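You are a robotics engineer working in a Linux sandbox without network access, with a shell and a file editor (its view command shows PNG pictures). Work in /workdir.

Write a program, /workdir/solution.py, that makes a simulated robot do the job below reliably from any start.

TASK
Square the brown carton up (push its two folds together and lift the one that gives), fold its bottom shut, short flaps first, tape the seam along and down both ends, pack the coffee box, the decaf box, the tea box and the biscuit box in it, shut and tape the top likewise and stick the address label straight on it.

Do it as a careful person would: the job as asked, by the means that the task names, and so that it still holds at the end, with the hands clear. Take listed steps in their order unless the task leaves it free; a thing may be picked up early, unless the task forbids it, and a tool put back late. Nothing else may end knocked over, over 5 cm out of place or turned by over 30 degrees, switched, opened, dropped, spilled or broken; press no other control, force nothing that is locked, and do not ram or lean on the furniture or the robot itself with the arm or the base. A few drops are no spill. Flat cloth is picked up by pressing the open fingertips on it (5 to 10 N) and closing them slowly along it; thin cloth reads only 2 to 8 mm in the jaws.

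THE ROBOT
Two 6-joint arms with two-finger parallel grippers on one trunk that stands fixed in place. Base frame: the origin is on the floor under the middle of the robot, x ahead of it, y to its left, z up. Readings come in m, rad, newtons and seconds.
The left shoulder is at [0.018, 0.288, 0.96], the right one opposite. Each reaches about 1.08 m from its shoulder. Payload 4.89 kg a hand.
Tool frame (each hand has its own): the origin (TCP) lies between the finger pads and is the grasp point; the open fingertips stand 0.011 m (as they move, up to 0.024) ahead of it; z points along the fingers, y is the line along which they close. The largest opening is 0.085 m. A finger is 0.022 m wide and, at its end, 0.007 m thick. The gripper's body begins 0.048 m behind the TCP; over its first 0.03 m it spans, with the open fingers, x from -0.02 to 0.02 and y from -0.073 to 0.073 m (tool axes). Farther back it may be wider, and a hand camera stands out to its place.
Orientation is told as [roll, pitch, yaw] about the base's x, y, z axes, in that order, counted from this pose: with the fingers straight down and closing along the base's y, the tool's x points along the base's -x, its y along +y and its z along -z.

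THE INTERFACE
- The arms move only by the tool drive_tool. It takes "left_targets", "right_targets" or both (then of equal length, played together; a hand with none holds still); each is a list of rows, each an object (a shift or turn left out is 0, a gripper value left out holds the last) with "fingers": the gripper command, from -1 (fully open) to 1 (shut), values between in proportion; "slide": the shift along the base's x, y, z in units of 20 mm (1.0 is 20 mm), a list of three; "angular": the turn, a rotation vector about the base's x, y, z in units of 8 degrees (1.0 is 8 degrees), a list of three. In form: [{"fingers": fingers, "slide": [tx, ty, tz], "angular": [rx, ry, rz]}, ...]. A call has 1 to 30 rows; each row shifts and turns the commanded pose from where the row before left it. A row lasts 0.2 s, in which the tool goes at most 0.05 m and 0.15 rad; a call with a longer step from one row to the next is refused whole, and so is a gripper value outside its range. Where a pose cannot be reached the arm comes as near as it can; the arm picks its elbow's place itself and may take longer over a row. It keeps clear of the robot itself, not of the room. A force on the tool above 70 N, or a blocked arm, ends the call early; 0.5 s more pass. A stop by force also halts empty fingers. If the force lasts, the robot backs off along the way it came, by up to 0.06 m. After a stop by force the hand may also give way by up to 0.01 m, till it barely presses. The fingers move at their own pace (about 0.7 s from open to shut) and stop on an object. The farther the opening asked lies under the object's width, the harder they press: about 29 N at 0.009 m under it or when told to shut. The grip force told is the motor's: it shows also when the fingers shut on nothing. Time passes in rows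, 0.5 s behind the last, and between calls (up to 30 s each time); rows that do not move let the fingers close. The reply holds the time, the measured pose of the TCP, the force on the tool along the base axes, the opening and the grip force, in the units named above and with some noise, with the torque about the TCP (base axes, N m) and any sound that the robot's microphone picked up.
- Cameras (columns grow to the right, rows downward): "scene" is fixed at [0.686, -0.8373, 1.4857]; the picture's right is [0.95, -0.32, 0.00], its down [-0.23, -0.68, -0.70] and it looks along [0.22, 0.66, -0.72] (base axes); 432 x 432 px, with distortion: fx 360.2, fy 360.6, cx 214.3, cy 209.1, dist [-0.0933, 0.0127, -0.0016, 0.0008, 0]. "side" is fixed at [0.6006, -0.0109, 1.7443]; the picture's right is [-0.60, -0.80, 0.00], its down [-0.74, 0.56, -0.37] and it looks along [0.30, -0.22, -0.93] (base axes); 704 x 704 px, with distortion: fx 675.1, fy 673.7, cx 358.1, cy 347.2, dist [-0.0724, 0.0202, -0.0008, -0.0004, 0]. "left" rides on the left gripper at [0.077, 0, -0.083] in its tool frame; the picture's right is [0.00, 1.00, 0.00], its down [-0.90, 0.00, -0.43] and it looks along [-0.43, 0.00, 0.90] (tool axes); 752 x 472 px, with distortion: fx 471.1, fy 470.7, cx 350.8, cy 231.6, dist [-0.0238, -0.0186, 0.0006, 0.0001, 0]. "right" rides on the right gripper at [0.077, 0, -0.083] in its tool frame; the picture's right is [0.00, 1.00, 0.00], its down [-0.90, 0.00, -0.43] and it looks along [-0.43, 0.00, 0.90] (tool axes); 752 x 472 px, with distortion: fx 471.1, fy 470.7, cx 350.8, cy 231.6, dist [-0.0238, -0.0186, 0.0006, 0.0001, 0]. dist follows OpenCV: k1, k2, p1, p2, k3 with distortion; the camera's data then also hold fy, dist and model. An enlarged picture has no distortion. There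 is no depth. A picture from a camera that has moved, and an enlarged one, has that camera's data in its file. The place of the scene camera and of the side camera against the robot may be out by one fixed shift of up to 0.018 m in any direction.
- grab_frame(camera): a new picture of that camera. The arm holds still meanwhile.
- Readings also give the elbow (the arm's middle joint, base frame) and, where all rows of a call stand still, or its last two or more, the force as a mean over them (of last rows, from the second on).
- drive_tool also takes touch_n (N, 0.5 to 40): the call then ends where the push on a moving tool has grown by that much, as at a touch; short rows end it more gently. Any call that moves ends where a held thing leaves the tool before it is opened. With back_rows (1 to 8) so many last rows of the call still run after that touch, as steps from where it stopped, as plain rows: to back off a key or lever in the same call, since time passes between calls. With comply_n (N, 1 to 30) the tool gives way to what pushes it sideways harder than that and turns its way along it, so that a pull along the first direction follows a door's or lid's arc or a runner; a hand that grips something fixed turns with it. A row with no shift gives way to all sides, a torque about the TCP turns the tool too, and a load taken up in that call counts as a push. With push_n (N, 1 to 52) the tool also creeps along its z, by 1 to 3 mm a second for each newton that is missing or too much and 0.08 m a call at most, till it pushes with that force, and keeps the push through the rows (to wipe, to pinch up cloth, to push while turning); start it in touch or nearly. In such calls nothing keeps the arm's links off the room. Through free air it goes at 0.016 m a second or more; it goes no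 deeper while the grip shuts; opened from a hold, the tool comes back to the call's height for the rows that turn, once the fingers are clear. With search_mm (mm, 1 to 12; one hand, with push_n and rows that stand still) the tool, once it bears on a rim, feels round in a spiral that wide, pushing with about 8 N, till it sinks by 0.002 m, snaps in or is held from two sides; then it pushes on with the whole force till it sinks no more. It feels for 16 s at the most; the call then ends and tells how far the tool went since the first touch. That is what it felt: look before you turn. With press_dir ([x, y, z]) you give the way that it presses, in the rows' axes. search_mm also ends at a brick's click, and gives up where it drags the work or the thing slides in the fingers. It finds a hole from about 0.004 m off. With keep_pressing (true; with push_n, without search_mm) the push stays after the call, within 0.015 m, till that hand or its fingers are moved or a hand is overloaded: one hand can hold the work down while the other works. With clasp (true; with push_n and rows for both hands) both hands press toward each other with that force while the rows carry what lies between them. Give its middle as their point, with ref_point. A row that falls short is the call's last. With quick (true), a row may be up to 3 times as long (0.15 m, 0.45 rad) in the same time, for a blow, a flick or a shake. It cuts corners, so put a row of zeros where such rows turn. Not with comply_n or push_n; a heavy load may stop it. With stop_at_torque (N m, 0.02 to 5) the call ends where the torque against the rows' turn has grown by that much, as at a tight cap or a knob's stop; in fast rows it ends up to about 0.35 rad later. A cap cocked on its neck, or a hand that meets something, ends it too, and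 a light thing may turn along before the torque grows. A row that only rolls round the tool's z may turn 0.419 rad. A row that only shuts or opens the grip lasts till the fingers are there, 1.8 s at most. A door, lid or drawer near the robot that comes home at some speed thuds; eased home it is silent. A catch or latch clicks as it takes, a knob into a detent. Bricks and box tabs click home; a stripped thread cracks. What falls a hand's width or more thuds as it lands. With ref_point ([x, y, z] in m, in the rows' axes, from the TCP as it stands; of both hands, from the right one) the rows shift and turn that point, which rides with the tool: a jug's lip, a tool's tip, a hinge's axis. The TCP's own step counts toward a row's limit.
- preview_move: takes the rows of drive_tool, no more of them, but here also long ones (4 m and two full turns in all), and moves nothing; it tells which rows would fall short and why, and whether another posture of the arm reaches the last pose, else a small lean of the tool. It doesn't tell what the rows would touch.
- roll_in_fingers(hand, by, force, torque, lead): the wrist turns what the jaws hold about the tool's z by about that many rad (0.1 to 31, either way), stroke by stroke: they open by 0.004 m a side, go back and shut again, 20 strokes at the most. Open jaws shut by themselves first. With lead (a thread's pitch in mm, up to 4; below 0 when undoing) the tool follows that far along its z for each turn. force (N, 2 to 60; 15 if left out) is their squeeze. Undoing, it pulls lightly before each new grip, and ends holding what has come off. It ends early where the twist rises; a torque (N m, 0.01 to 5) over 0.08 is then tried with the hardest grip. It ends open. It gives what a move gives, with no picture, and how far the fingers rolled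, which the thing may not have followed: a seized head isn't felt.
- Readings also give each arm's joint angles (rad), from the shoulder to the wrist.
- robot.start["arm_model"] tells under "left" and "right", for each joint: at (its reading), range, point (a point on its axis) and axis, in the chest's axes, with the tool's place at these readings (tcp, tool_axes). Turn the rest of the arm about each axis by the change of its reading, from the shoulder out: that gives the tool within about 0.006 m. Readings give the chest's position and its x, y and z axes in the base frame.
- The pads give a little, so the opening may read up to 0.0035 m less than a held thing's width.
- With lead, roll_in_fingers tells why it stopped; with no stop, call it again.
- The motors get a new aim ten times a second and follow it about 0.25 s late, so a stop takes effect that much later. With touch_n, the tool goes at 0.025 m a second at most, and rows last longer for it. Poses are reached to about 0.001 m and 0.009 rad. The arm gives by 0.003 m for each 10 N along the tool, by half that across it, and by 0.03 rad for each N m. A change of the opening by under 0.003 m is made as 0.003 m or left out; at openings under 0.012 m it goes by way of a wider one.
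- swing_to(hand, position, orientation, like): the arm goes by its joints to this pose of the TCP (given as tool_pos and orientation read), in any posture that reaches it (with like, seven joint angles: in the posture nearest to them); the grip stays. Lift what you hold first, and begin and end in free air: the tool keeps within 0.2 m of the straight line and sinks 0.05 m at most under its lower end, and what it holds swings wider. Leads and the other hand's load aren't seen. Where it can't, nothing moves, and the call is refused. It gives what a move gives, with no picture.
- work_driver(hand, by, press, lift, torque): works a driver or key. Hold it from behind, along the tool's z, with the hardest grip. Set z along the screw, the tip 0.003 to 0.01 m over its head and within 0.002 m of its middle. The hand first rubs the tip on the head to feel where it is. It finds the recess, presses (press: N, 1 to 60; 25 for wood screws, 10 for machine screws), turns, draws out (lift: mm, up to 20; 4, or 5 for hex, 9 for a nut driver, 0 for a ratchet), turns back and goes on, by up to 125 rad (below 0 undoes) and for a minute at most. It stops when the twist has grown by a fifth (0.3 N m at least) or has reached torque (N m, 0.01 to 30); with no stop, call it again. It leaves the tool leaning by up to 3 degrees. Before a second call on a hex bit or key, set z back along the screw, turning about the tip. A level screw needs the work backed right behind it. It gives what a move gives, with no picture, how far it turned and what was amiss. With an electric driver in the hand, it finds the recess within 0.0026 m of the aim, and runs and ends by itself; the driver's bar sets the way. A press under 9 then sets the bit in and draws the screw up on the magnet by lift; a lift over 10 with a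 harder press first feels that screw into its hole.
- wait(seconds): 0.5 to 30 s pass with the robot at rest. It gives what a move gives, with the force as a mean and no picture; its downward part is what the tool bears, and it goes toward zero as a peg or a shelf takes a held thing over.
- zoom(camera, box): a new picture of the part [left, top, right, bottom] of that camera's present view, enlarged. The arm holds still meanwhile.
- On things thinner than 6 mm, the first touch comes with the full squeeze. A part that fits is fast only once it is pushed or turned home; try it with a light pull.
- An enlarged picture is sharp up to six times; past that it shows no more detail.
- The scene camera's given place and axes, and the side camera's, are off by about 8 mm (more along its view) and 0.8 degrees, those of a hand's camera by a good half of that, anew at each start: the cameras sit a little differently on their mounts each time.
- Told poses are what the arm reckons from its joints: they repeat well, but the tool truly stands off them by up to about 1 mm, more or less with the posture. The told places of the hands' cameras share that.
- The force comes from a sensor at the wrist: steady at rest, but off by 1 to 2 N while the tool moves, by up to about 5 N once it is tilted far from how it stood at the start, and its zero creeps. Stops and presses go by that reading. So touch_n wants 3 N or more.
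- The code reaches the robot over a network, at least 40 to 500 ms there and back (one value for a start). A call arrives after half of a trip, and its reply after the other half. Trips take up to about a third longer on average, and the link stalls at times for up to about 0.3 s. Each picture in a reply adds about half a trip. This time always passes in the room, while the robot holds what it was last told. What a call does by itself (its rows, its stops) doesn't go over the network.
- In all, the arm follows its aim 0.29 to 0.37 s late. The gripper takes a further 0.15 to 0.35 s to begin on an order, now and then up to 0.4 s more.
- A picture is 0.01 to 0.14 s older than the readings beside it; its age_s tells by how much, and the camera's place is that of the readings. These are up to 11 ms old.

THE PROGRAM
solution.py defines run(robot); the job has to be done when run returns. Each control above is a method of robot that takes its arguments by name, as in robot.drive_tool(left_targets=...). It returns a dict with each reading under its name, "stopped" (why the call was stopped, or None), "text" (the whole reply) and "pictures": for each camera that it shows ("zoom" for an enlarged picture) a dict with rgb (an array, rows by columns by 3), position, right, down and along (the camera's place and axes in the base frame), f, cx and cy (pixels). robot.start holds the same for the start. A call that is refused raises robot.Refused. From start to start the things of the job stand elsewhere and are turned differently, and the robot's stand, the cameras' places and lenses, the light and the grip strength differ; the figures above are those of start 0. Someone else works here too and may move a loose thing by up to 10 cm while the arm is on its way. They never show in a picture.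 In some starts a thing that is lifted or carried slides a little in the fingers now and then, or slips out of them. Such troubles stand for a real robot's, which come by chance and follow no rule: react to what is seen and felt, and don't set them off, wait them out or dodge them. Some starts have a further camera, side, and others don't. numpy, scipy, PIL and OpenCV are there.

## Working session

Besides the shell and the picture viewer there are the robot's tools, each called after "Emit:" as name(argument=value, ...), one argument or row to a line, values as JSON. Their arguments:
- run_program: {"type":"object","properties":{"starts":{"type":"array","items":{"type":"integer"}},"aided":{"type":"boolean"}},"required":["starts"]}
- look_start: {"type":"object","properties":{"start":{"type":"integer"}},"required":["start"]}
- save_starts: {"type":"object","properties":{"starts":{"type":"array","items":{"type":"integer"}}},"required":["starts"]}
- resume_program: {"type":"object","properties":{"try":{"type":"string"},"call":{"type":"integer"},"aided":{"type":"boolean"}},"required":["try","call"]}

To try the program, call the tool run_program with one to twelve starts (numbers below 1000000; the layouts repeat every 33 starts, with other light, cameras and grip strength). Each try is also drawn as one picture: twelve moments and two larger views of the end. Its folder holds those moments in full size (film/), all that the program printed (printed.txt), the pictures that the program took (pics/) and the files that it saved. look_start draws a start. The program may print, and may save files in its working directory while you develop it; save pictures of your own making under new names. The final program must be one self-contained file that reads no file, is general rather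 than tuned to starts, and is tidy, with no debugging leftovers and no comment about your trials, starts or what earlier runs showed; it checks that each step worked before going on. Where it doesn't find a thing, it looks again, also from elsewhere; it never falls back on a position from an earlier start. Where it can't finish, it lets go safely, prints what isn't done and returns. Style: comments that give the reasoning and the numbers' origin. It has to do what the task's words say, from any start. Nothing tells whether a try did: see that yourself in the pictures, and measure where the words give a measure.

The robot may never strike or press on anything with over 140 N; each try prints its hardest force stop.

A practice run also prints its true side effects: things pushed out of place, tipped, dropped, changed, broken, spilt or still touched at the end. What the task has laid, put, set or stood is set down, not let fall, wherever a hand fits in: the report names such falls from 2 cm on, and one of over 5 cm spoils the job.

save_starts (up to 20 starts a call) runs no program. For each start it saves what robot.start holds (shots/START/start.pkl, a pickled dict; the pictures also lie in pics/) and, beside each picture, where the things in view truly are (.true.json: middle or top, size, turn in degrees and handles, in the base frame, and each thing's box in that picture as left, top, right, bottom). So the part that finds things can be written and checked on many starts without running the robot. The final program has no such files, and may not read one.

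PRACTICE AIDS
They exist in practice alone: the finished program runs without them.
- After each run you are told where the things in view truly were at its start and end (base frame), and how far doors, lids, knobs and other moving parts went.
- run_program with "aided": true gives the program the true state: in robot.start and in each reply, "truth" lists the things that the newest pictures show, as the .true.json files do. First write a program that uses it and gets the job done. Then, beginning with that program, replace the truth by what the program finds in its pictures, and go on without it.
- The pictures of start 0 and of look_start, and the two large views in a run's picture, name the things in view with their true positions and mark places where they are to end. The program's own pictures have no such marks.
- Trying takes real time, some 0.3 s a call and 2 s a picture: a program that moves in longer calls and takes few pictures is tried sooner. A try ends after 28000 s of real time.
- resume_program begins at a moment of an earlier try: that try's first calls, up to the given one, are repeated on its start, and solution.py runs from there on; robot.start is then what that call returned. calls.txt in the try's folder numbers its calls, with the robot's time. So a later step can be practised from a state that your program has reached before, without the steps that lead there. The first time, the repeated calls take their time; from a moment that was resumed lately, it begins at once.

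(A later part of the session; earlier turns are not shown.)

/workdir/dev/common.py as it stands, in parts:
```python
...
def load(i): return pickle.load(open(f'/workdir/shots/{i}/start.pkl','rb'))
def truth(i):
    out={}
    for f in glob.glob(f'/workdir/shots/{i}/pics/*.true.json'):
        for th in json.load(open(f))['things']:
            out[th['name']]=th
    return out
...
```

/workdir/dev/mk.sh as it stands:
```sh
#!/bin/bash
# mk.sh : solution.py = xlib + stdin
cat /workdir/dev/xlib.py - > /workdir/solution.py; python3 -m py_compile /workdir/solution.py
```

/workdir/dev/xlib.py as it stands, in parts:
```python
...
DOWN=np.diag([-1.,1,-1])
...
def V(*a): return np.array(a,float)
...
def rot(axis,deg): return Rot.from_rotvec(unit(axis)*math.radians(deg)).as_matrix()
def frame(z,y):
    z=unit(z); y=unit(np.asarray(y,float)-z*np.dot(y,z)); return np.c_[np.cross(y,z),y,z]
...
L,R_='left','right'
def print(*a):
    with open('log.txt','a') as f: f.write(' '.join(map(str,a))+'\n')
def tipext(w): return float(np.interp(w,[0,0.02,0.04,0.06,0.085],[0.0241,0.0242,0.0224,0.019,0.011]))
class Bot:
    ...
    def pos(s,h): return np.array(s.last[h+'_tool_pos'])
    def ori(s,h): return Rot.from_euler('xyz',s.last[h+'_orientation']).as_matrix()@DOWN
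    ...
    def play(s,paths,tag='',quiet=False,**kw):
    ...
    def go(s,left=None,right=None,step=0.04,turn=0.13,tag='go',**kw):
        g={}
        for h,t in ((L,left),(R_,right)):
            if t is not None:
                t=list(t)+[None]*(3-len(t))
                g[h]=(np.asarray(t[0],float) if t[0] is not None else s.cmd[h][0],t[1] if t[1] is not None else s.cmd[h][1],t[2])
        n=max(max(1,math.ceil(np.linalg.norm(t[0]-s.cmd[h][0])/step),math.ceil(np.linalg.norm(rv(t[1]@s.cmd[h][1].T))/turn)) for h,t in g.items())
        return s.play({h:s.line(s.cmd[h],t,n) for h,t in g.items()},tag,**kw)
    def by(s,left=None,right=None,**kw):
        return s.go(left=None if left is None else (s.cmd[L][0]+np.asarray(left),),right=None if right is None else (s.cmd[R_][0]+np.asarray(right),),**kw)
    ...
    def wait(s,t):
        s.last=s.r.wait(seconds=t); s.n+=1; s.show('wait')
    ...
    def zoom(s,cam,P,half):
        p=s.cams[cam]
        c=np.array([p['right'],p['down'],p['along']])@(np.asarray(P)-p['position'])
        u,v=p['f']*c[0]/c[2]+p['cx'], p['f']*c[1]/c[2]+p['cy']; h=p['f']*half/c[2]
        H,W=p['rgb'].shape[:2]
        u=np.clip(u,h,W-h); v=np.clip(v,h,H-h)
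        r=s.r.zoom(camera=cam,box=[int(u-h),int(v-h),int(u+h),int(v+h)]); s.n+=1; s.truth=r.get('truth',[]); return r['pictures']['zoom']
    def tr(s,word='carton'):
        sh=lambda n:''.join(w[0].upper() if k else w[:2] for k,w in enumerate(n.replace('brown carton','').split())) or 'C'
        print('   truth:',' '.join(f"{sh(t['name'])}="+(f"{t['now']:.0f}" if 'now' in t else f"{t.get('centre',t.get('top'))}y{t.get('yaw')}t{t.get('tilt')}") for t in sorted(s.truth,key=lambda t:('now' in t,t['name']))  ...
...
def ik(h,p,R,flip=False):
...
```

View /workdir/m.png

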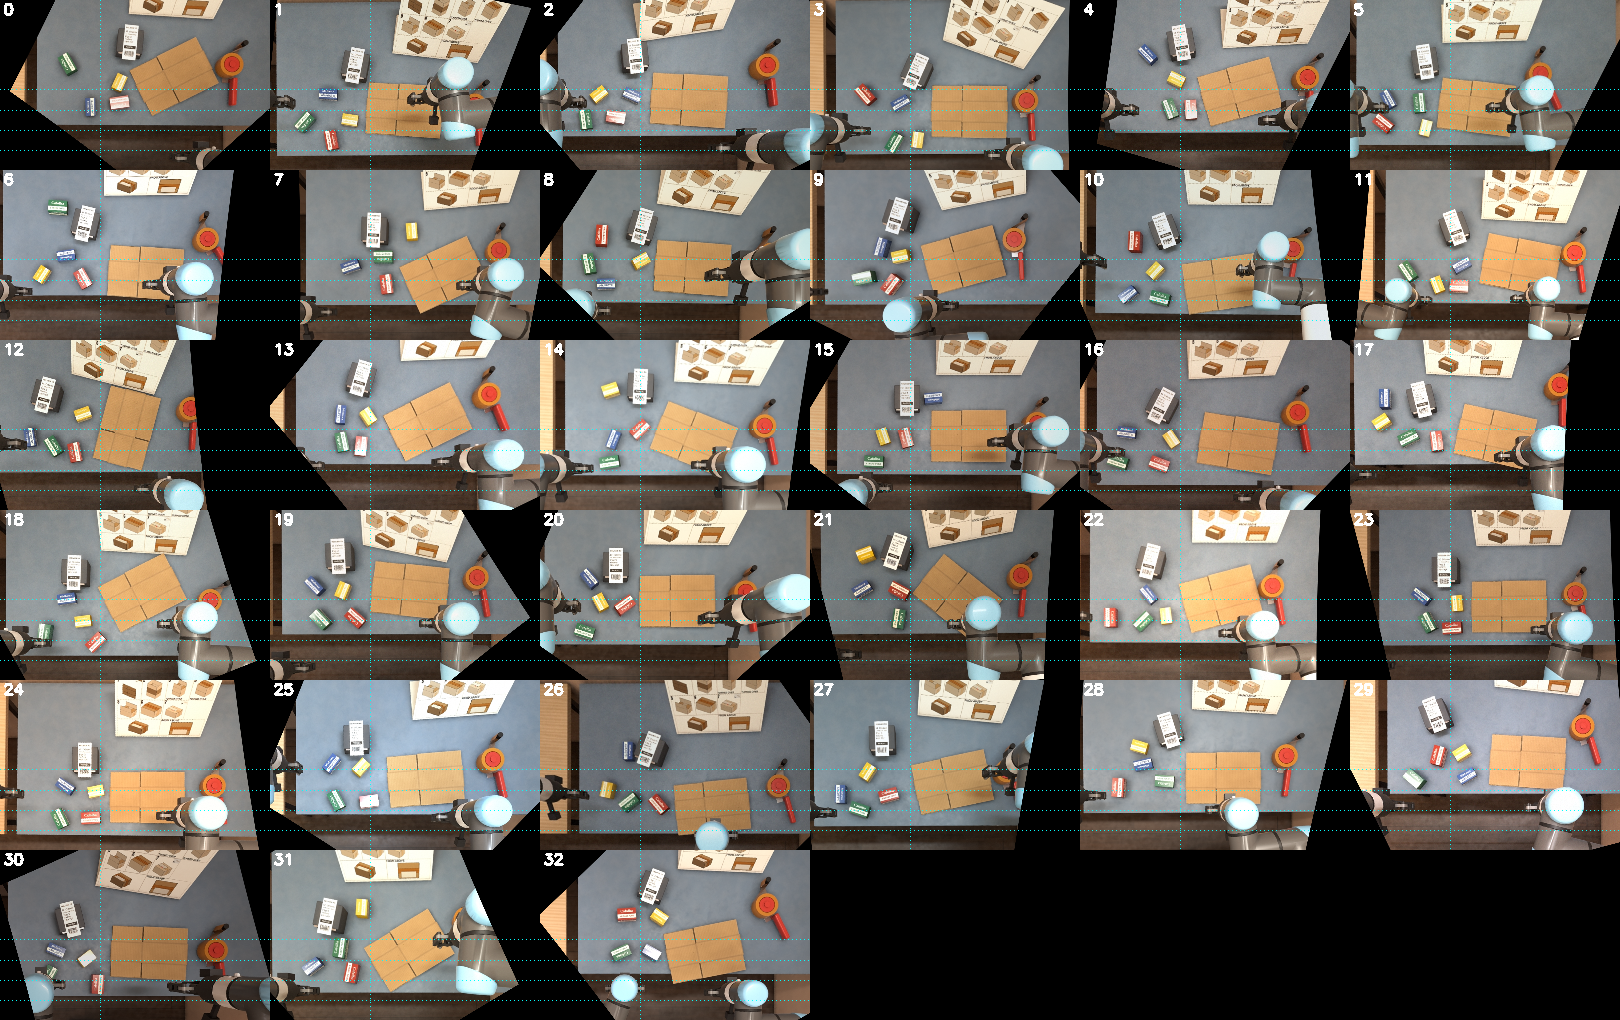

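```bash
cd /workdir
for r in 008 009 010; do echo == $r; cut -c1-200 runs/${r}_start15/log.txt | grep -v '>>' | tail -22; done; head -24 runs/012_start15/calls.txt | tr '\n' ';'
```

```text
== 008
[2] go t=5.6 | L p=[ 0.7698 -0.0808  0.7622] e=[0 0 1] F=[-0.2 -0.3  1.8] w=0.0505 | R p=[ 0.7707 -0.484   0.7624] e=[1 0 0] F=[0.  0.4 0.1] w=0.0505
[3] go t=8.1 | R p=[ 0.7703 -0.4712  0.7625] e=[  0 -17   0] F=[ 0.  -0.7  0.1] w=0.0505
[4] go t=9.0 | R p=[ 0.7702 -0.4702  0.7625] e=[ 0 -2  0] F=[ 0.6 -4.4 -0.1] w=0.0505
[4]  t=9.0 | L p=[ 0.77   -0.0791  0.7621] e=[0 2 1] F=[-0.6  3.3  0.5] w=0.0505 | R p=[ 0.7702 -0.4702  0.7625] e=[ 0 -2  0] F=[ 0.6 -4.4 -0.1] w=0.0505
[5] go t=11.1 | R p=[ 0.7697 -0.4687  0.7873] e=[-1 -2  0] F=[ 0.  -3.5 -0.7] w=0.0505
[5]  t=11.1 | L p=[ 0.77   -0.0789  0.7621] e=[0 2 1] F=[-0.9  3.9  0.7] w=0.0505 | R p=[ 0.7697 -0.4687  0.7873] e=[-1 -2  0] F=[ 0.  -3.5 -0.7] w=0.0505
   truth: C=[0.771, -0.199, 0.749]y-90.0t4 in=[0.726, -0.194, 0.826]y-90.0tNone baW=178 frBF=0 leBF=0 leTF=0 leW=2 riBF=-0 riTF=-0 riW=2
[7]  t=12.7 | L p=[ 0.7703 -0.078   0.7622] e=[0 3 1] F=[-0.8  6.3  1. ] w=0.0505 | R p=[ 0.7703 -0.4678  0.7877] e=[ 0 -4  0] F=[ 0.3 -7.2 -0.2] w=0.0505
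   truth: C=[0.771, -0.198, 0.749]y-90.0t4 in=[0.727, -0.193, 0.826]y-90.0tNone baW=178 frBF=0 leBF=0 leTF=0 leW=2 riBF=-0 riTF=-0 riW=2
[9]  t=14.3 | L p=[ 0.7706 -0.0762  0.7621] e=[1 5 1] F=[-0.9 10.5  1.4] w=0.0505 | R p=[ 0.7701 -0.466   0.7885] e=[ 0 -5  1] F=[  0.3 -12.2   0.3] w=0.0505
   truth: C=[0.771, -0.196, 0.749]y-90.0t4 in=[0.727, -0.191, 0.826]y-90.0tNone baW=178 frBF=0 leBF=0 leTF=0 leW=2 riBF=-0 riTF=-0 riW=2
[11]  t=15.9 | L p=[ 0.7704 -0.0752  0.7622] e=[0 6 1] F=[-1.3 14.3  2.1] w=0.0505 | R p=[ 0.7699 -0.4645  0.789 ] e=[ 0 -6  2] F=[  0.7 -16.2   0.8] w=0.0505
   truth: C=[0.772, -0.195, 0.75]y-90.0t4 in=[0.727, -0.189, 0.826]y-90.0tNone baW=178 frBF=0 leBF=0 leTF=0 leW=2 riBF=-0 riTF=-0 riW=2
[13]  t=17.5 | L p=[ 0.7711 -0.0735  0.7623] e=[1 8 1] F=[-1.4 18.5  1.8] w=0.0505 | R p=[ 0.7704 -0.4629  0.7882] e=[ 0 -8  1] F=[  0.5 -20.9   1.5] w=0.0505
   truth: C=[0.772, -0.193, 0.749]y-90.0t4 in=[0.727, -0.188, 0.826]y-90.0tNone baW=178 frBF=0 leBF=0 leTF=0 leW=2 riBF=-0 riTF=-0 riW=2
[15]  t=19.1 | L p=[ 0.7711 -0.0726  0.7625] e=[1 8 2] F=[-1.1 21.2  2.8] w=0.0505 | R p=[ 0.7702 -0.4617  0.7887] e=[  0 -10   1] F=[  0.6 -23.9   1.1] w=0.0505
   truth: C=[0.772, -0.192, 0.75]y-90.0t4 in=[0.727, -0.186, 0.826]y-90.0tNone baW=178 frBF=0 leBF=0 leTF=0 leW=2 riBF=-0 riTF=-0 riW=2
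[17]  t=20.8 | L p=[ 0.7714 -0.0713  0.7623] e=[ 1 10  1] F=[-1.9 24.8  2.7] w=0.0505 | R p=[ 0.7707 -0.4604  0.7894] e=[  0 -11   2] F=[  0.5 -27.7   1.4] w=0.0505
   truth: C=[0.772, -0.191, 0.75]y-90.0t4 in=[0.728, -0.185, 0.826]y-90.0tNone baW=178 frBF=0 leBF=0 leTF=0 leW=2 riBF=-0 riTF=-0 riW=2
[19]  t=22.4 | L p=[ 0.7717 -0.07    0.7624] e=[ 2 11  1] F=[-2.  28.2  3.7] w=0.0505 | R p=[ 0.7703 -0.4587  0.7893] e=[0 0 0] F=[  1.  -31.9   1.6] w=0.0505
   truth: C=[0.772, -0.189, 0.75]y-90.0t4 in=[0.728, -0.184, 0.826]y-90.0tNone baW=178 frBF=0 leBF=0 leTF=0 leW=2 riBF=-0 riTF=-0 riW=2
   truth: C=[0.772, -0.189, 0.75]y-90.0t4 in=[0.728, -0.184, 0.826]y-90.0tNone baW=178 frBF=0 leBF=0 leTF=0 leW=2 riBF=-0 riTF=-0 riW=2
== 009
[7]  t=11.9 | L p=[ 0.7706 -0.0761  0.7637] e=[1 4 2] F=[-1.  11.4  2. ] w=0.0505 | R p=[ 0.7705 -0.4727  0.7803] e=[ 1 -4  0] F=[ -0.4 -11.9   0.2] w=0.0505
[0.002, -0.145, -1.569] [0.002, -0.199, 1.569]
   truth: C=[0.771, -0.199, 0.745]y-90.0t2 in=[0.726, -0.196, 0.822]y-90.0tNone baW=178 frBF=0 leBF=0 leTF=0 leW=2 riBF=-0 riTF=-0 riW=2
[9]  t=13.3 | L p=[ 0.7706 -0.0764  0.7637] e=[1 5 2] F=[-0.3 15.3  1.7] w=0.0505 | R p=[ 0.7702 -0.4723  0.7807] e=[ 0 -6  1] F=[  0.2 -16.4   0.5] w=0.0505
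[0.002, -0.143, -1.571] [0.002, -0.194, 1.567]
   truth: C=[0.771, -0.199, 0.742]y-90.0t0 in=[0.726, -0.199, 0.818]y-90.0tNone baW=173 frBF=0 leBF=0 leTF=0 leW=7 riBF=-0 riTF=-0 riW=7
[11]  t=14.7 | L p=[ 0.7712 -0.077   0.7638] e=[1 7 2] F=[-1.7 22.2  2.7] w=0.0505 | R p=[ 0.7702 -0.4726  0.7819] e=[ 0 -8  2] F=[  0.5 -20.6   1. ] w=0.0505
[0.002, -0.138, -1.571] [0.002, -0.19, 1.567]
   truth: C=[0.771, -0.2, 0.742]y-90.0t0 in=[0.727, -0.199, 0.818]y-90.0tNone baW=173 frBF=0 leBF=0 leTF=0 leW=7 riBF=-0 riTF=-0 riW=7
[13]  t=16.1 | L p=[ 0.7715 -0.0772  0.7638] e=[1 9 2] F=[-2.4 25.7  3.2] w=0.0508 | R p=[ 0.7707 -0.4726  0.782 ] e=[  1 -10   2] F=[ -0.3 -25.6   2.3] w=0.0505
[0.0, -0.135, -1.571] [0.0, -0.185, 1.567]
   truth: C=[0.772, -0.2, 0.742]y-90.0t0 in=[0.727, -0.2, 0.818]y-90.0tNone baW=173 frBF=0 leBF=0 leTF=0 leW=7 riBF=-0 riTF=-0 riW=7
[15]  t=17.5 | L p=[ 0.7716 -0.0774  0.7638] e=[ 2 10  2] F=[-2.7 31.1  3.9] w=0.0508 | R p=[ 0.7706 -0.4724  0.7827] e=[  1 -12   3] F=[ -0.3 -30.4   2.5] w=0.0505
[0.0, -0.129, -1.571] [0.0, -0.182, 1.568]
   truth: C=[0.772, -0.2, 0.742]y-90.0t0 in=[0.727, -0.2, 0.818]y-90.0tNone baW=172 frBF=0 leBF=0 leTF=0 leW=8 riBF=-0 riTF=-0 riW=8
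[17]  t=18.9 | L p=[ 0.7718 -0.0774  0.7636] e=[ 2 12  2] F=[-3.3 35.   5.8] w=0.0508 | R p=[ 0.771  -0.4722  0.7833] e=[  1 -14   3] F=[ -0.9 -35.3   3.6] w=0.0508
[-0.002, -0.126, -1.571] [0.0, -0.178, 1.567]
   truth: C=[0.772, -0.2, 0.742]y-90.0t0 in=[0.727, -0.2, 0.818]y-90.0tNone baW=172 frBF=0 leBF=0 leTF=0 leW=8 riBF=-0 riTF=-0 riW=8
[19]  t=20.4 | L p=[ 0.7721 -0.0774  0.7636] e=[ 2 14  2] F=[-3.7 40.4  5.5] w=0.0508 | R p=[ 0.7706 -0.4719  0.784 ] e=[  1 -16   4] F=[ -0.3 -41.2   3.8] w=0.0508
[-0.002, -0.121, -1.573] [0.0, -0.173, 1.565]
   truth: C=[0.772, -0.2, 0.742]y-90.0t0 in=[0.727, -0.2, 0.818]y-90.0tNone baW=172 frBF=0 leBF=0 leTF=0 leW=8 riBF=-0 riTF=-0 riW=8
   truth: C=[0.772, -0.2, 0.742]y-90.0t0 in=[0.727, -0.2, 0.818]y-90.0tNone baW=172 frBF=0 leBF=0 leTF=0 leW=8 riBF=-0 riTF=-0 riW=8
== 010
[4] go t=9.0 | R p=[ 0.7698 -0.4735  0.7677] e=[ 0 -3  0] F=[ 0.5 -5.9 -0.4] w=0.0505
[5] go t=10.5 | R p=[ 0.7699 -0.4722  0.7798] e=[ 0 -3  0] F=[ 0.1 -6.9 -0.1] w=0.0505
[6] go t=12.4 | L p=[ 0.7712 -0.0761  0.7638] e=[1 7 1] F=[-1.3 18.2  1.8] w=0.0505 | R p=[ 0.7702 -0.472   0.7813] e=[ 0 -8  2] F=[ -0.1 -17.1   0.8] w=0.0505
[7] go t=14.7 | L p=[ 0.7704 -0.0758  0.7635] e=[0 2 1] F=[0.2 6.5 0.8] w=0.0505 | R p=[ 0.7702 -0.472   0.7846] e=[ 0 -3  0] F=[-0.6 -6.9  0. ] w=0.0505
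[8] to30 t=17.0 | L p=[ 0.7709 -0.0721  0.7636] e=[1 2 1] F=[-0.8  8.8  0.5] w=0.0505 | R p=[ 0.7699 -0.4569  0.8353] e=[ 0 -4  0] F=[-0.3 -7.2  0.5] w=0.0505
   truth: C=[0.771, -0.196, 0.747]y-90.0t3 in=[0.726, -0.193, 0.824]y-90.0tNone baBF=0 baW=158 frBF=0 frTF=0 leBF=0 leTF=0 leW=22 riBF=-0 riW=22
[10] to60 t=21.1 | L p=[ 0.7703 -0.0696  0.7638] e=[0 3 1] F=[0.  9.9 0.4] w=0.0505 | R p=[ 0.7713 -0.4026  0.8865] e=[ 1 -7 10] F=[ -3.4 -15.6  20. ] w=0.0491
   truth: C=[0.771, -0.195, 0.743]y-90.0t0 in=[0.727, -0.196, 0.819]y-90.0tNone baBF=0 baTF=0 baW=123 leBF=0 leTF=0 leW=57 riBF=-0 riTF=-0 riW=57
[12] to90 t=24.3 | L p=[ 0.7702 -0.0645  0.7646] e=[0 2 1] F=[ 0.8  6.  -0.1] w=0.0505 | R p=[ 0.7703 -0.3334  0.9089] e=[ 0 -2 15] F=[-3.6 -5.  31.4] w=0.05
   truth: C=[0.771, -0.195, 0.747]y-90.0t3 in=[0.727, -0.199, 0.823]y-90.0tNone baBF=0 baTF=0 baW=92 leBF=0 leTF=0 leW=88 riBF=-0 riTF=-0 riW=88
[14] to50 t=28.1 | L p=[ 0.7709 -0.07    0.7636] e=[1 3 1] F=[ 1.3 10.3  0.6] w=0.0505 | R p=[ 0.7708 -0.421   0.8722] e=[ 1 -4  6] F=[-0.2 -9.5 10.3] w=0.0483
   truth: C=[0.772, -0.195, 0.743]y-90.0t1 in=[0.727, -0.196, 0.819]y-90.0tNone baBF=0 baTF=0 baW=132 leBF=0 leTF=0 leW=48 riBF=-0 riTF=-0 riW=48
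[16] to105 t=33.8 | L p=[ 0.77   -0.0642  0.7693] e=[0 1 6] F=[-0.6  0.6  0.1] w=0.0505 | R p=[ 0.7703 -0.298   0.8878] e=[0 0 0] F=[-0.3 -1.4  0.4] w=0.0508
   truth: C=[0.77, -0.196, 0.752]y-90.0t4 in=[0.726, -0.201, 0.829]y-90.0tNone baW=73 frBF=0 frTF=0 leBF=0 leTF=0 leW=107 riBF=-0 riTF=-0 riW=107
[18] to60 t=38.1 | L p=[ 0.7702 -0.0732  0.7639] e=[0 0 1] F=[0.1 0.4 3.4] w=0.0505 | R p=[ 0.7696 -0.3963  0.8766] e=[ 0 -1  0] F=[-0.1 -0.1  0.1] w=0.0508
   truth: C=[0.771, -0.2, 0.742]y-90.0t0 in=[0.727, -0.2, 0.818]y-90.0tNone baBF=0 baTF=0 baW=118 leBF=0 leTF=0 leW=62 riBF=-0 riTF=-0 riW=62
[20] to120 t=44.0 | L p=[ 0.7718 -0.0609  0.7816] e=[ 2  3 19] F=[-5.7  2.6 35.6] w=0.0505 | R p=[ 0.7686 -0.2688  0.8746] e=[-1 -2  2] F=[-0.6 -5.5  0.6] w=0.0497
   truth: C=[0.771, -0.213, 0.762]y-90.0t11 in=[0.726, -0.227, 0.837]y-90.0tNone baW=46 frBF=1 frTF=0 leBF=0 leTF=0 leW=134 riBF=-0 riTF=-0 riW=134
[22] to70 t=48.4 | L p=[ 0.77   -0.0715  0.7644] e=[ 0 -1  1] F=[ 0.5 -0.9  2.7] w=0.0505 | R p=[ 0.7692 -0.3757  0.8863] e=[-1  0  0] F=[-0.2  0.1  0.4] w=0.0491
   truth: C=[0.772, -0.206, 0.742]y-90.0t0 in=[0.727, -0.206, 0.818]y-90.0tNone baBF=0 baTF=0 baW=106 leBF=0 leTF=0 leW=74 riBF=-0 riTF=-0 riW=74
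[24] wait t=59.1 | L p=[ 0.77   -0.0714  0.7644] e=[ 0 -1  1] F=[ 0.4 -1.1  2.6] w=0.0505 | R p=[ 0.7692 -0.3755  0.8864] e=[-1  0  0] F=[-0.3  0.2  0.2] w=0.0491
   truth: C=[0.772, -0.206, 0.742]y-90.0t0 in=[0.727, -0.206, 0.818]y-90.0tNone baBF=0 baTF=0 baW=106 leBF=0 leTF=0 leW=74 riBF=-0 riTF=-0 riW=74
1 3.4 s drive_tool;2 5.7 s drive_tool;3 8.1 s drive_tool;4 9.0 s drive_tool;5 10.5 s drive_tool;6 12.4 s drive_tool;7 14.7 s drive_tool;8 17.0 s drive_tool;9 17.1 s zoom;10 21.1 s drive_tool;11 21.2 s zoom;12 24.3 s drive_tool;13 24.4 s zoom;14 28.1 s drive_tool;15 28.2 s zoom;16 33.8 s drive_tool;17 33.8 s zoom;18 38.1 s drive_tool;19 38.2 s zoom;20 44.0 s drive_tool;21 44.1 s zoom;22 48.4 s drive_tool;23 48.5 s zoom;24 59.1 s wait;
```

```bash
cd /workdir
dev/mk.sh <<'E'
def run(robot):
    b=Bot(robot); b.cams={'side':robot.grab_frame(camera='side')['pictures']['side']}
    def look(): b.zoom('side',V(0.72,-0.2,0.8),0.2); b.tr()
    b.by(left=Y*0.015+Z*0.005); b.by(right=-Z*0.004)
    b.go(left=(V(0.68,-0.02,0.87),None,0))
    def RT(yaw): 
        z=rot(Z,yaw)@rot(Y,15)@X; return frame(z,-Z)
    H=V(0.724,-0.085,0.818)
    def tip(a,gap=0):
        R=RT(np.interp(a,[0,90,140],[-45,-5,15])); a=math.radians(a)
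        d=-X*math.cos(a)-Y*math.sin(a); o=-X*math.sin(a)+Y*math.cos(a)
        return (H+d*0.052+o*(0.0035+gap+0.011*abs(R[:,0]@o))-R[:,2]*0.024,R)
    print(tip(0)[1],ik(L,*tip(0))['q'],ik(L,*tip(140))['q'])
    b.go(left=tip(0,0.03)); look(); b.go(left=tip(-10)); b.wait(1)
    a=-10
    for a1 in (20,45,0,90,0,120,20,145,20):
        b.play({L:[tip(x) for x in np.linspace(a,a1,int(abs(a1-a)/8)+2)]+[tip(a1)]*3},f'to{a1}'); a=a1
        look()
    b.wait(25); look(); b.wait(30); look()
E
```

```text
(no output)
```

Emit:
resume_program(
  try="010_start15",
  call=12,
  aided=true,
)

```text
start 15: the program crashed; ended at 59 s after 23 calls; force stops 0; side effects: parcel right is still touched; picture: runs/016_start15/film.png
truly, at the start (base frame, m): brown carton middle [0.77, -0.205, 0.742], turned -90.0 degrees; coffee box middle [0.757, 0.027, 0.761], turned 16.0 degrees; brown carton inside top [0.725, -0.205, 0.818], turned -90.0 degrees; decaf box middle [0.642, 0.18, 0.761], turned -93.0 degrees; tea box middle [0.763, 0.136, 0.76], turned 19.0 degrees; biscuit box middle [0.95, -0.104, 0.759], turned 96.0 degrees; address label middle [0.933, 0.02, 0.815], turned -90.0 degrees; brown carton back bottom flap middle [0.681, -0.355, 0.751], turned to 0.0 degrees (shut 90.0, open 0.0); brown carton back wall middle [0.77, -0.355, 0.751], turned to 178.0 degrees (shut 90.0, open 0.0); brown carton right bottom flap middle [0.685, -0.39, 0.744], turned to -0.0 degrees (shut 90.0, open 0.0); brown carton right wall middle [0.77, -0.39, 0.744], turned to 2.0 degrees (shut 90.0, open 0.0); brown carton back top flap middle [0.859, -0.355, 0.751], turned to 0.0 degrees (shut 90.0, open 0.0); brown carton front bottom flap middle [0.681, -0.205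, 0.742], turned to 0.0 degrees (shut 90.0, open 0.0); brown carton left bottom flap middle [0.685, -0.17, 0.748], turned to 0.0 degrees (shut 90.0, open 0.0); brown carton left wall middle [0.77, -0.17, 0.748], turned to 2.0 degrees (shut 90.0, open 0.0); brown carton front top flap middle [0.859, -0.205, 0.742], turned to 0.0 degrees (shut 90.0, open 0.0)
truly, at the end (base frame, m): brown carton middle [0.805, -0.195, 0.742], turned -111.0 degrees; coffee box middle [0.757, 0.027, 0.761], turned 16.0 degrees; brown carton inside top [0.764, -0.179, 0.82], turned -111.0 degrees; decaf box middle [0.642, 0.18, 0.761], turned -93.0 degrees; tea box middle [0.763, 0.136, 0.76], turned 19.0 degrees; biscuit box middle [0.973, -0.102, 0.759], turned 114.0 degrees; address label middle [0.933, 0.02, 0.815], turned -90.0 degrees; brown carton back bottom flap middle [0.719, -0.175, 0.897], turned to -0.4 degrees (shut 90.0, open 0.0); brown carton left bottom flap middle [0.764, -0.092, 0.818], turned to 39.7 degrees (shut 90.0, open 0.0); brown carton right wall middle [0.764, -0.305, 0.819], turned to 85.2 degrees (shut 90.0, open 0.0); brown carton front bottom flap middle [0.722, -0.163, 0.743], turned to -0.8 degrees (shut 90.0, open 0.0); brown carton right top flap middle [0.843, -0.336, 0.818], turned to -0.0 degrees (shut 90.0, open 0.0); brown carton back wall middle [0.802, -0.207, 0.895], turned to 94.8 degrees (shut 90.0, open 0.0); brown carton right bottom flap middle [0.685, -0.275, 0.82], turned to -0.0 degrees (shut 90.0, open 0.0); brown carton left wall middle [0.843, -0.096, 0.819], turned to 85.2 degrees (shut 90.0, open 0.0); brown carton back top flap middle [0.885, -0.238, 0.894], turned to 0.0 degrees (shut 90.0, open 0.0)
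truly, parts that move: brown carton back bottom flap turns from 90 (shut) to 0 (open) degrees: 0 at the start, -0.4 to 0 on the way, -0.4 at the end; brown carton back wall turns from 90 (shut) to 0 (open) degrees: 178 at the start, 91.5 to 178 on the way, 94.8 at the end; brown carton right bottom flap turns from 90 (shut) to 0 (open) degrees: -0 at the start, -0 to -0 on the way, -0 at the end; brown carton right wall turns from 90 (shut) to 0 (open) degrees: 2 at the start, 2 to 88.5 on the way, 85.2 at the end; brown carton back top flap turns from 90 (shut) to 0 (open) degrees: 0 at the start, 0 to 0 on the way, 0 at the end; brown carton front bottom flap turns from 90 (shut) to 0 (open) degrees: 0 at the start, -0.9 to 0 on the way, -0.8 at the end; brown carton left bottom flap turns from 90 (shut) to 0 (open) degrees: 0 at the start, 0 to 74.7 on the way, 39.7 at the end; brown carton left wall turns from 90 (shut) to 0 (open) degrees: 2 at the start, 2 to 88.5 on the way, 85.2 at the end
Traceback (most recent call last):
  File "solution.py", line 127, in run
    b.play({L:[tip(x) for x in np.linspace(a,a1,int(abs(a1-a)/8)+2)]+[tip(a1)]*3},f'to{a1}'); a=a1
    ~~~~~~^^^^^^^^^^^^^^^^^^^^^^^^^^^^^^^^^^^^^^^^^^^^^^^^^^^^^^^^^^^^^^^^^^^^^^^^^^^^^^^^^^
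  File "solution.py", line 47, in play
    s.last=s.r.drive_tool(**a,**kw); s.n+=1
           ~~~~~~~~~~~~~~^^^^^^^^^^
Refused: row 1 steps farther than a row can; nothing moved
```

```bash
cd /workdir && python3 dev/mont.py last 4 330 zoom && W=170 dev/l 32
```

```text
/workdir/runs/016_start15 8
/workdir/runs/016_start15/
[1] go t=26.2 | L p=[ 0.7697 -0.0527  0.7689] e=[ 0 -3 -1] F=[-0.1  0.3 -0.8] w=0.0505
[2] go t=28.1 | R p=[ 0.7699 -0.3342  0.9073] e=[ 0 -1  2] F=[-6.  -4.5 35.8] w=0.054
[3] go t=30.3 | L p=[ 0.68   -0.0226  0.8697] e=[ 0 -3  0] F=[ 0.3  0.1 -0.7] w=0.0
[[-0.7071 -0.183   0.683 ]
 [-0.7071  0.183  -0.683 ]
 [ 0.     -0.9659 -0.2588]] [0.3726 1.0655 1.7808 4.1326 1.1728 1.4579] [0.7605 1.3272 0.9849 3.4082 2.5396 1.9714]
[4] go t=34.6 | L p=[ 0.6545 -0.0294  0.8255] e=[-1 -2  1] F=[-0.9  1.  -1.2] w=0.0
   truth: C=[0.771, -0.195, 0.742]y-89.0t0 in=[0.727, -0.195, 0.818]y-89.0tNone baBF=0 baTF=0 baW=94 frBF=0 leBF=0 leW=86 riBF=-0 riTF=-0 riW=86
[6] go t=35.6 | L p=[ 0.6572 -0.0496  0.8248] e=[-1 -2  1] F=[-0.2  1.8 -1.4] w=0.0
[7] wait t=37.2 | L p=[ 0.6572 -0.0496  0.825 ] e=[-1 -2  1] F=[-0.6  1.6 -1.6] w=0.0 | R p=[ 0.7701 -0.3343  0.9077] e=[ 0 -1  3] F=[-6.5 -4.4 35.7] w=0.0529
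[8] to20 t=39.5 | L p=[ 0.6519 -0.0815  0.8248] e=[-1 -1  1] F=[-0.6  5.6 -2.2] w=0.0
   truth: C=[0.771, -0.195, 0.742]y-89.0t0 in=[0.727, -0.196, 0.819]y-89.0tNone baBF=0 baTF=0 baW=95 frBF=0 leBF=14 leW=85 riBF=-0 riTF=-0 riW=85
[10] to45 t=41.9 | L p=[ 0.659  -0.1069  0.8248] e=[-2  0  1] F=[-4.8 10.3 -0.6] w=0.0
   truth: C=[0.771, -0.195, 0.742]y-89.0t0 in=[0.727, -0.196, 0.819]y-89.0tNone baBF=0 baTF=0 baW=94 frBF=-0 leBF=38 leW=86 riBF=-0 riTF=-0 riW=86
[12] to0 t=44.7 | L p=[ 0.6545 -0.0597  0.8248] e=[-1 -2  1] F=[-0.4  0.8 -1.3] w=0.0
   truth: C=[0.772, -0.195, 0.742]y-89.0t0 in=[0.727, -0.195, 0.818]y-89.0tNone baBF=0 baTF=0 baW=94 frBF=0 leBF=17 leW=86 riBF=-0 riTF=-0 riW=86
[14] to90 t=48.7 | L p=[ 0.694  -0.1368  0.8253] e=[-2 -2  1] F=[-6.   5.6 -0.9] w=0.0
   truth: C=[0.78, -0.198, 0.742]y-92.0t0 in=[0.735, -0.197, 0.819]y-92.0tNone baBF=0 baTF=0 baW=93 frBF=0 leBF=75 leW=87 riBF=-0 riTF=-0 riW=87
[16] to0 t=52.8 | L p=[ 0.655  -0.0604  0.824 ] e=[-1 -3  0] F=[-0.9  1.2 -1. ] w=0.0
   truth: C=[0.78, -0.198, 0.742]y-92.0t0 in=[0.735, -0.197, 0.818]y-92.0tNone baBF=0 baTF=0 baW=93 frBF=0 leBF=38 leW=87 riBF=-0 riTF=-0 riW=87
[18] to120 t=56.9 | L p=[ 0.7122 -0.1382  0.8246] e=[-8 -1  0] F=[-2.6  1.7 -1.1] w=0.0
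     >> ['the left forearm leant on something, up to 22 N', 'stopped in row 17 (right hand): the held thing left the tool; the commanded pose is now the measured one']
   truth: C=[0.802, -0.198, 0.742]y-110.0t0 in=[0.76, -0.183, 0.819]y-110.0tNone baBF=-0 baTF=0 baW=93 frBF=-1 leBF=60 leW=87 riBF=-0 riTF=-0 riW=87
[20] to20 t=58.8 | L p=[ 0.7056 -0.1389  0.8348] e=[ 52 -59  11] F=[-1.5  1.3 -1.1] w=0.0
     >> ['the left forearm leant on something, up to 27 N', 'stops so far: 1', 'stopped in row 2 (left hand): the arm was blocked; the commanded pose is now the measured 
   truth: C=[0.805, -0.195, 0.742]y-111.0t1 in=[0.764, -0.179, 0.82]y-111.0tNone baBF=-0 baTF=0 baW=95 frBF=-1 leBF=40 leW=85 riBF=-0 riTF=-0 riW=85
```

View /workdir/m.png

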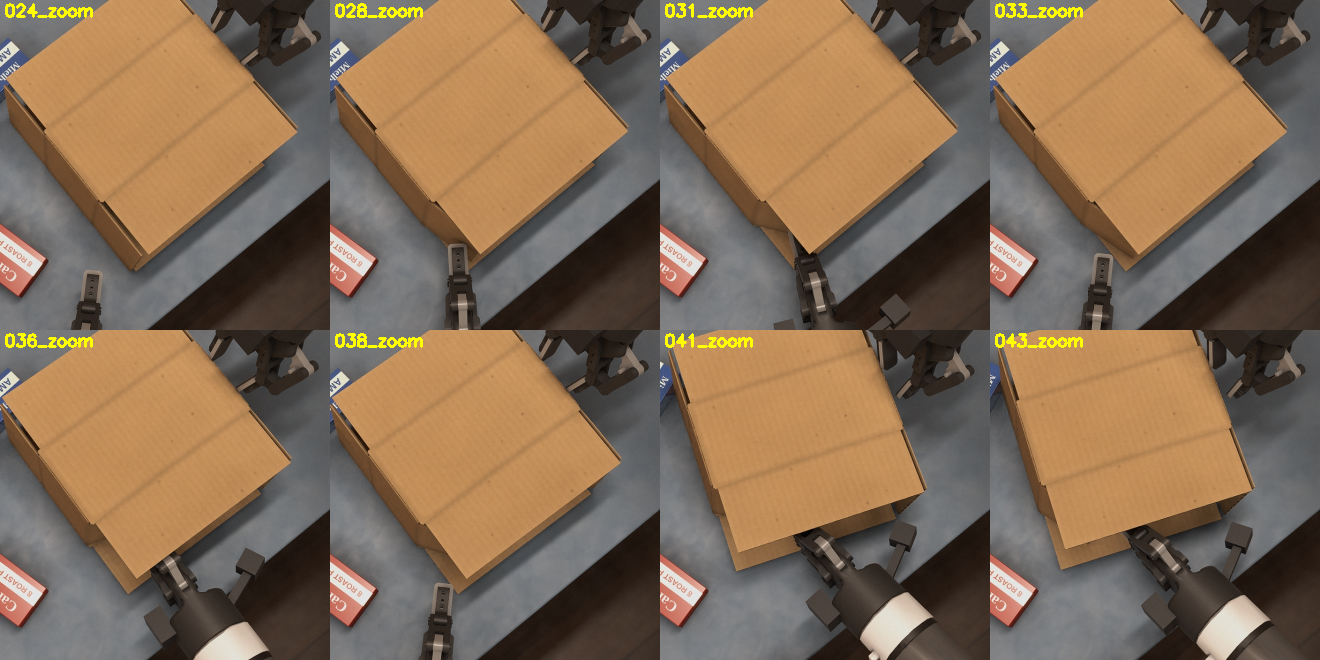

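```bash
cd /workdir
dev/mk.sh <<'E'
def run(robot):
    b=Bot(robot); b.cams={'side':robot.grab_frame(camera='side')['pictures']['side']}
    P=V(0.72,-0.2,1.15)
    out=[]
    for w,y in ((0.085,Y),(0.0,Y),(0.085,-Z)):
        b.go(right=(P,frame(X,y),w)); b.wait(1); b.zoom('side',P-X*0.14,0.2)
    print(b.last['right_joint angles'])
    print(b.cams['side']['position'])
E
python3 - <<'E'
import sys; sys.path.insert(0,'/workdir/dev')
from common import *
for s in range(33):
    t=truth(s); c=t['brown carton']; p=load(s)['pictures']['side']
    print(s,c['centre'][:2],c['yaw'],np.round(p['position'],2),end=' | ')
    if s%3==2: print()
E
```

```text
0 [0.836, -0.292] -63.0 [ 0.6  -0.01  1.74] | 1 [0.706, -0.086] -94.0 [0.47 0.02 1.81] | 2 [0.759, -0.152] -94.0 [0.51 0.16 1.71] | 
3 [0.688, -0.21] -91.0 [ 0.57 -0.14  1.8 ] | 4 [0.76, -0.219] -75.0 [ 0.51 -0.06  1.76] | 5 [0.728, -0.055] -97.0 [0.5  0.09 1.82] | 
6 [0.747, -0.163] -94.0 [ 0.61 -0.02  1.81] | 7 [0.696, -0.295] -66.0 [ 0.55 -0.24  1.84] | 8 [0.756, -0.195] -94.0 [0.5  0.14 1.73] | 
9 [0.777, -0.192] -75.0 [ 0.66 -0.47  1.77] | 10 [0.668, -0.135] -81.0 [ 0.46 -0.18  1.8 ] | 11 [0.781, -0.275] -101.0 [ 0.4  -0.08  2.12] | 
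12 [0.725, -0.104] -15.0 [ 0.58 -0.02  1.74] | 13 [0.803, -0.213] -64.0 [0.55 0.12 1.78] | 14 [0.789, -0.194] -112.0 [ 0.61 -0.08  1.77] | 
15 [0.77, -0.205] -90.0 [ 0.61 -0.02  1.8 ] | 16 [0.746, -0.196] -99.0 [0.59 0.03 1.79] | 17 [0.78, -0.151] -103.0 [ 0.53 -0.01  1.75] | 
18 [0.806, -0.14] -63.0 [ 0.61 -0.16  1.76] | 19 [0.853, -0.135] -96.0 [ 0.63 -0.16  1.74] | 20 [0.792, -0.11] -90.0 [0.49 0.17 1.73] | 
21 [0.855, -0.189] -129.0 [ 0.55 -0.17  1.77] | 22 [0.778, -0.114] -75.0 [0.53 0.   1.83] | 23 [0.77, -0.205] -90.0 [ 0.63 -0.26  1.79] | 
24 [0.67, -0.155] -90.0 [ 0.54 -0.09  1.82] | 25 [0.746, -0.197] -85.0 [0.48 0.05 1.84] | 26 [0.607, -0.28] -84.0 [ 0.5  -0.41  1.81] | 
27 [0.728, -0.142] -78.0 [ 0.47 -0.02  1.78] | 28 [0.75, -0.149] -90.0 [ 0.64 -0.07  1.82] | 29 [0.841, -0.305] -94.0 [ 0.58 -0.31  1.79] | 
30 [0.747, -0.149] -93.0 [0.66 0.23 1.71] | 31 [0.695, -0.137] -59.0 [ 0.52 -0.21  1.7 ] | 32 [0.724, -0.235] -79.0 [0.54 0.08 2.14] | 
```

```bash
cd /workdir && python3 - <<'E'
import sys; sys.path.insert(0,'/workdir/dev')
from common import *
for s in (10,24):
    print(s,[(k[:6],v.get('centre'),v.get('yaw'),v.get('handles')) for k,v in truth(s).items() if 'flap' not in k and 'wall' not in k])
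E
cat >> dev/xlib.py <<'E'
TZ=0.74
def pusher(h,F,tilt,roll=0):
    """tool leaning outward by tilt from the short wall's plane, finger pair along the wall"""
    s=1 if h==L else -1
    return F@rot(Y,roll)@rot(X,-s*tilt)@rot(Z,-s*90)@DOWN
def edge(P,R,w): return (P-R@V(-0.011,0,tipext(w)),R,w)
def bear(P,n,R,w):
    """pose whose fingertips bear on the plane through P with inward normal n, contact line at P"""
    return (P-R@V(0.011*np.clip(n@R[:,0]/0.15,-1,1),0,tipext(w)),R,w)
def steps(a,b,d): return np.linspace(a,b,int(abs(b-a)/d)+2)
def carton(b):
    t=[t for t in b.truth if t['name']=='brown carton'][0]
    return V(*t['centre']),t['yaw']
E
dev/mk.sh <<'E'
def run(robot):
    b=Bot(robot); b.cams={'side':robot.grab_frame(camera='side')['pictures']['side']}
    P=V(0.72,-0.2,1.15)
    for w,y in ((0.085,Y),(0.0,Y),(0.085,-Z)):
        b.go(right=(P,frame(X,y),w)); b.zoom('side',P-X*0.14,0.2)
    O=V(0.668,-0.135,TZ); F=rot(Z,9); ex,ey=F[:,0],F[:,1]
    def look(): b.zoom('side',O+V(0,0,0.08),0.24); b.tr()
    w=0.05
    pl=edge(O+ey*0.113+Z*0.0032,pusher(L,F,8),w); pr=edge(O-ey*0.268+Z*0.0095,pusher(R_,F,12),w)
    b.go(left=(pl[0]+Z*0.15,pl[1],w),right=(pr[0]+Z*0.25,pr[1],w))
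    b.go(left=pl,right=pr,step=0.02)
    b.by(right=ey*0.03,step=0.002,touch_n=5)
    b.by(right=ey*0.005)
    b.by(right=Z*0.012+ey*0.001,step=0.004)
    b.by(left=-ey*0.005,right=ey*0.005,step=0.001); look()
    b.by(left=ey*0.005,right=-ey*0.005+Z*0.005,step=0.001); look()
    A=b.pos(L)+b.ori(L)@V(-0.011,0,tipext(w)); A[2]=TZ; print(A,O+ey*0.11)
    B=A-ey*0.22+Z*0.0035
    def right(a,rad=0.1485):
        r=math.radians(a); return edge(B+rad*(Z*math.sin(r)-ey*math.cos(r)),pusher(R_,F,12),w)
    def left(a):
        tl=np.interp(a,[40,80],[8,20]); return edge(A-ey*0.001+Z*(0.0002+0.022*math.sin(math.radians(tl))),pusher(L,F,tl),w)
    for a0,a1 in ((13,40),(40,75)):
        b.play({L:[left(a) for a in steps(a0,a1,4)],R_:[right(a) for a in steps(a0,a1,4)]},f'to{a1}'); look()
    b.by(left=ey*0.01+Z*0.01); b.go(left=(O+ey*0.3+Z*0.25,))
    for a0,a1 in ((75,100),(100,125),(125,150),(150,100),(100,60)):
        b.play({R_:[right(a) for a in steps(a0,a1,4)]},f'to{a1}'); look()
    b.by(right=-ey*0.03+Z*0.03); b.wait(3); look()
E
```

```text
10 [('brown ', [0.668, -0.135, 0.742], -81.0, None), ('coffee', [0.874, 0.213, 0.761], 178.0, None), ('brown ', None, -81.0, None), ('decaf ', [0.603, 0.089, 0.761], -105.0, None), ('tea bo', [0.734, 0.113, 0.76], -42.0, None), ('biscui', [0.618, 0.244, 0.759], -51.0, None), ('addres', [0.91, 0.062, 0.815], -69.0, None)]
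24 [('brown ', [0.67, -0.155, 0.742], -90.0, None), ('coffee', [0.565, 0.045, 0.761], -86.0, None), ('brown ', None, -90.0, None), ('decaf ', [0.56, 0.195, 0.761], 26.0, None), ('tea bo', [0.694, 0.021, 0.76], -78.0, None), ('biscui', [0.718, 0.171, 0.759], 57.0, None), ('addres', [0.833, 0.07, 0.815], -90.0, None), ('label ', [0.836, 0.07, 0.777], -90.0, None)]
```

Emit:
run_program(
  starts=[10],
  aided=true,
)

```text
start 10: the program ran to its end; ended at 53 s after 35 calls; force stops 0; side effects: none; picture: runs/017_start10/film.png
truly, at the start (base frame, m): brown carton middle [0.668, -0.135, 0.742], turned -81.0 degrees; coffee box middle [0.874, 0.213, 0.761], turned 178.0 degrees; brown carton inside top [0.623, -0.142, 0.818], turned -81.0 degrees; decaf box middle [0.603, 0.089, 0.761], turned -105.0 degrees; tea box middle [0.734, 0.113, 0.76], turned -42.0 degrees; biscuit box middle [0.618, 0.244, 0.759], turned -51.0 degrees; address label middle [0.91, 0.062, 0.815], turned -69.0 degrees; brown carton back wall middle [0.691, -0.284, 0.751], turned to 178.0 degrees (shut 90.0, open 0.0); brown carton right wall middle [0.696, -0.318, 0.744], turned to 2.0 degrees (shut 90.0, open 0.0); brown carton back bottom flap middle [0.603, -0.297, 0.751], turned to 0.0 degrees (shut 90.0, open 0.0); brown carton right bottom flap middle [0.612, -0.331, 0.744], turned to -0.0 degrees (shut 90.0, open 0.0); brown carton back top flap middle [0.778, -0.27, 0.751], turned to 0.0 degrees (shut 90.0, open 0.0); brown carton front bottom flap middle [0.58, -0.149, 0.742], turned to 0.0 degrees (shut 90.0, open 0.0); brown carton left wall middle [0.662, -0.101, 0.748], turned to 2.0 degrees (shut 90.0, open 0.0); brown carton front top flap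 middle [0.755, -0.122, 0.742], turned to 0.0 degrees (shut 90.0, open 0.0); brown carton left bottom flap middle [0.578, -0.114, 0.748], turned to 0.0 degrees (shut 90.0, open 0.0)
truly, at the end (base frame, m): brown carton middle [0.65, -0.056, 0.764], turned -81.0 degrees; coffee box middle [0.874, 0.213, 0.761], turned 178.0 degrees; brown carton inside top [0.608, -0.078, 0.839], turned -81.0 degrees; decaf box middle [0.602, 0.09, 0.761], turned -105.0 degrees; tea box middle [0.734, 0.113, 0.76], turned -42.0 degrees; biscuit box middle [0.618, 0.244, 0.759], turned -51.0 degrees; address label middle [0.91, 0.062, 0.815], turned -69.0 degrees; brown carton back wall middle [0.672, -0.203, 0.791], turned to 159.4 degrees (shut 90.0, open 0.0); brown carton right wall middle [0.677, -0.236, 0.753], turned to 20.6 degrees (shut 90.0, open 0.0); brown carton back top flap middle [0.76, -0.189, 0.791], turned to 0.1 degrees (shut 90.0, open 0.0); brown carton right top flap middle [0.761, -0.223, 0.753], turned to -0.2 degrees (shut 90.0, open 0.0); brown carton back bottom flap middle [0.584, -0.216, 0.791], turned to 0.0 degrees (shut 90.0, open 0.0); brown carton right bottom flap middle [0.593, -0.249, 0.753], turned to -0.0 degrees (shut 90.0, open 0.0); brown carton left wall middle [0.645, -0.022, 0.801], turned to 20.6 degrees (shut 90.0, open 0.0); red tape gun middle [0.801, -0.546, 0.769], turned -10.0 degrees; brown carton left top flap middle [0.729, -0.01, 0.801], turned to 0.1 degrees (shut 90.0, open 0.0)
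truly, parts that move: brown carton back wall turns from 90 (shut) to 0 (open) degrees: 178 at the start, 104.4 to 178 on the way, 159.4 at the end; brown carton right wall turns from 90 (shut) to 0 (open) degrees: 2 at the start, 2 to 75.6 on the way, 20.6 at the end; brown carton back bottom flap turns from 90 (shut) to 0 (open) degrees: 0 at the start, 0 to 0 on the way, 0 at the end; brown carton right bottom flap turns from 90 (shut) to 0 (open) degrees: -0 at the start, -0 to -0 on the way, -0 at the end; brown carton back top flap turns from 90 (shut) to 0 (open) degrees: 0 at the start, 0 to 0.1 on the way, 0.1 at the end; brown carton front bottom flap turns from 90 (shut) to 0 (open) degrees: 0 at the start, 0 to 0.3 on the way, 0.3 at the end; brown carton left wall turns from 90 (shut) to 0 (open) degrees: 2 at the start, 2 to 75.6 on the way, 20.6 at the end; brown carton front top flap turns from 90 (shut) to 0 (open) degrees: 0 at the start, 0 to 1.1 on the way, 1.1 at the end
```

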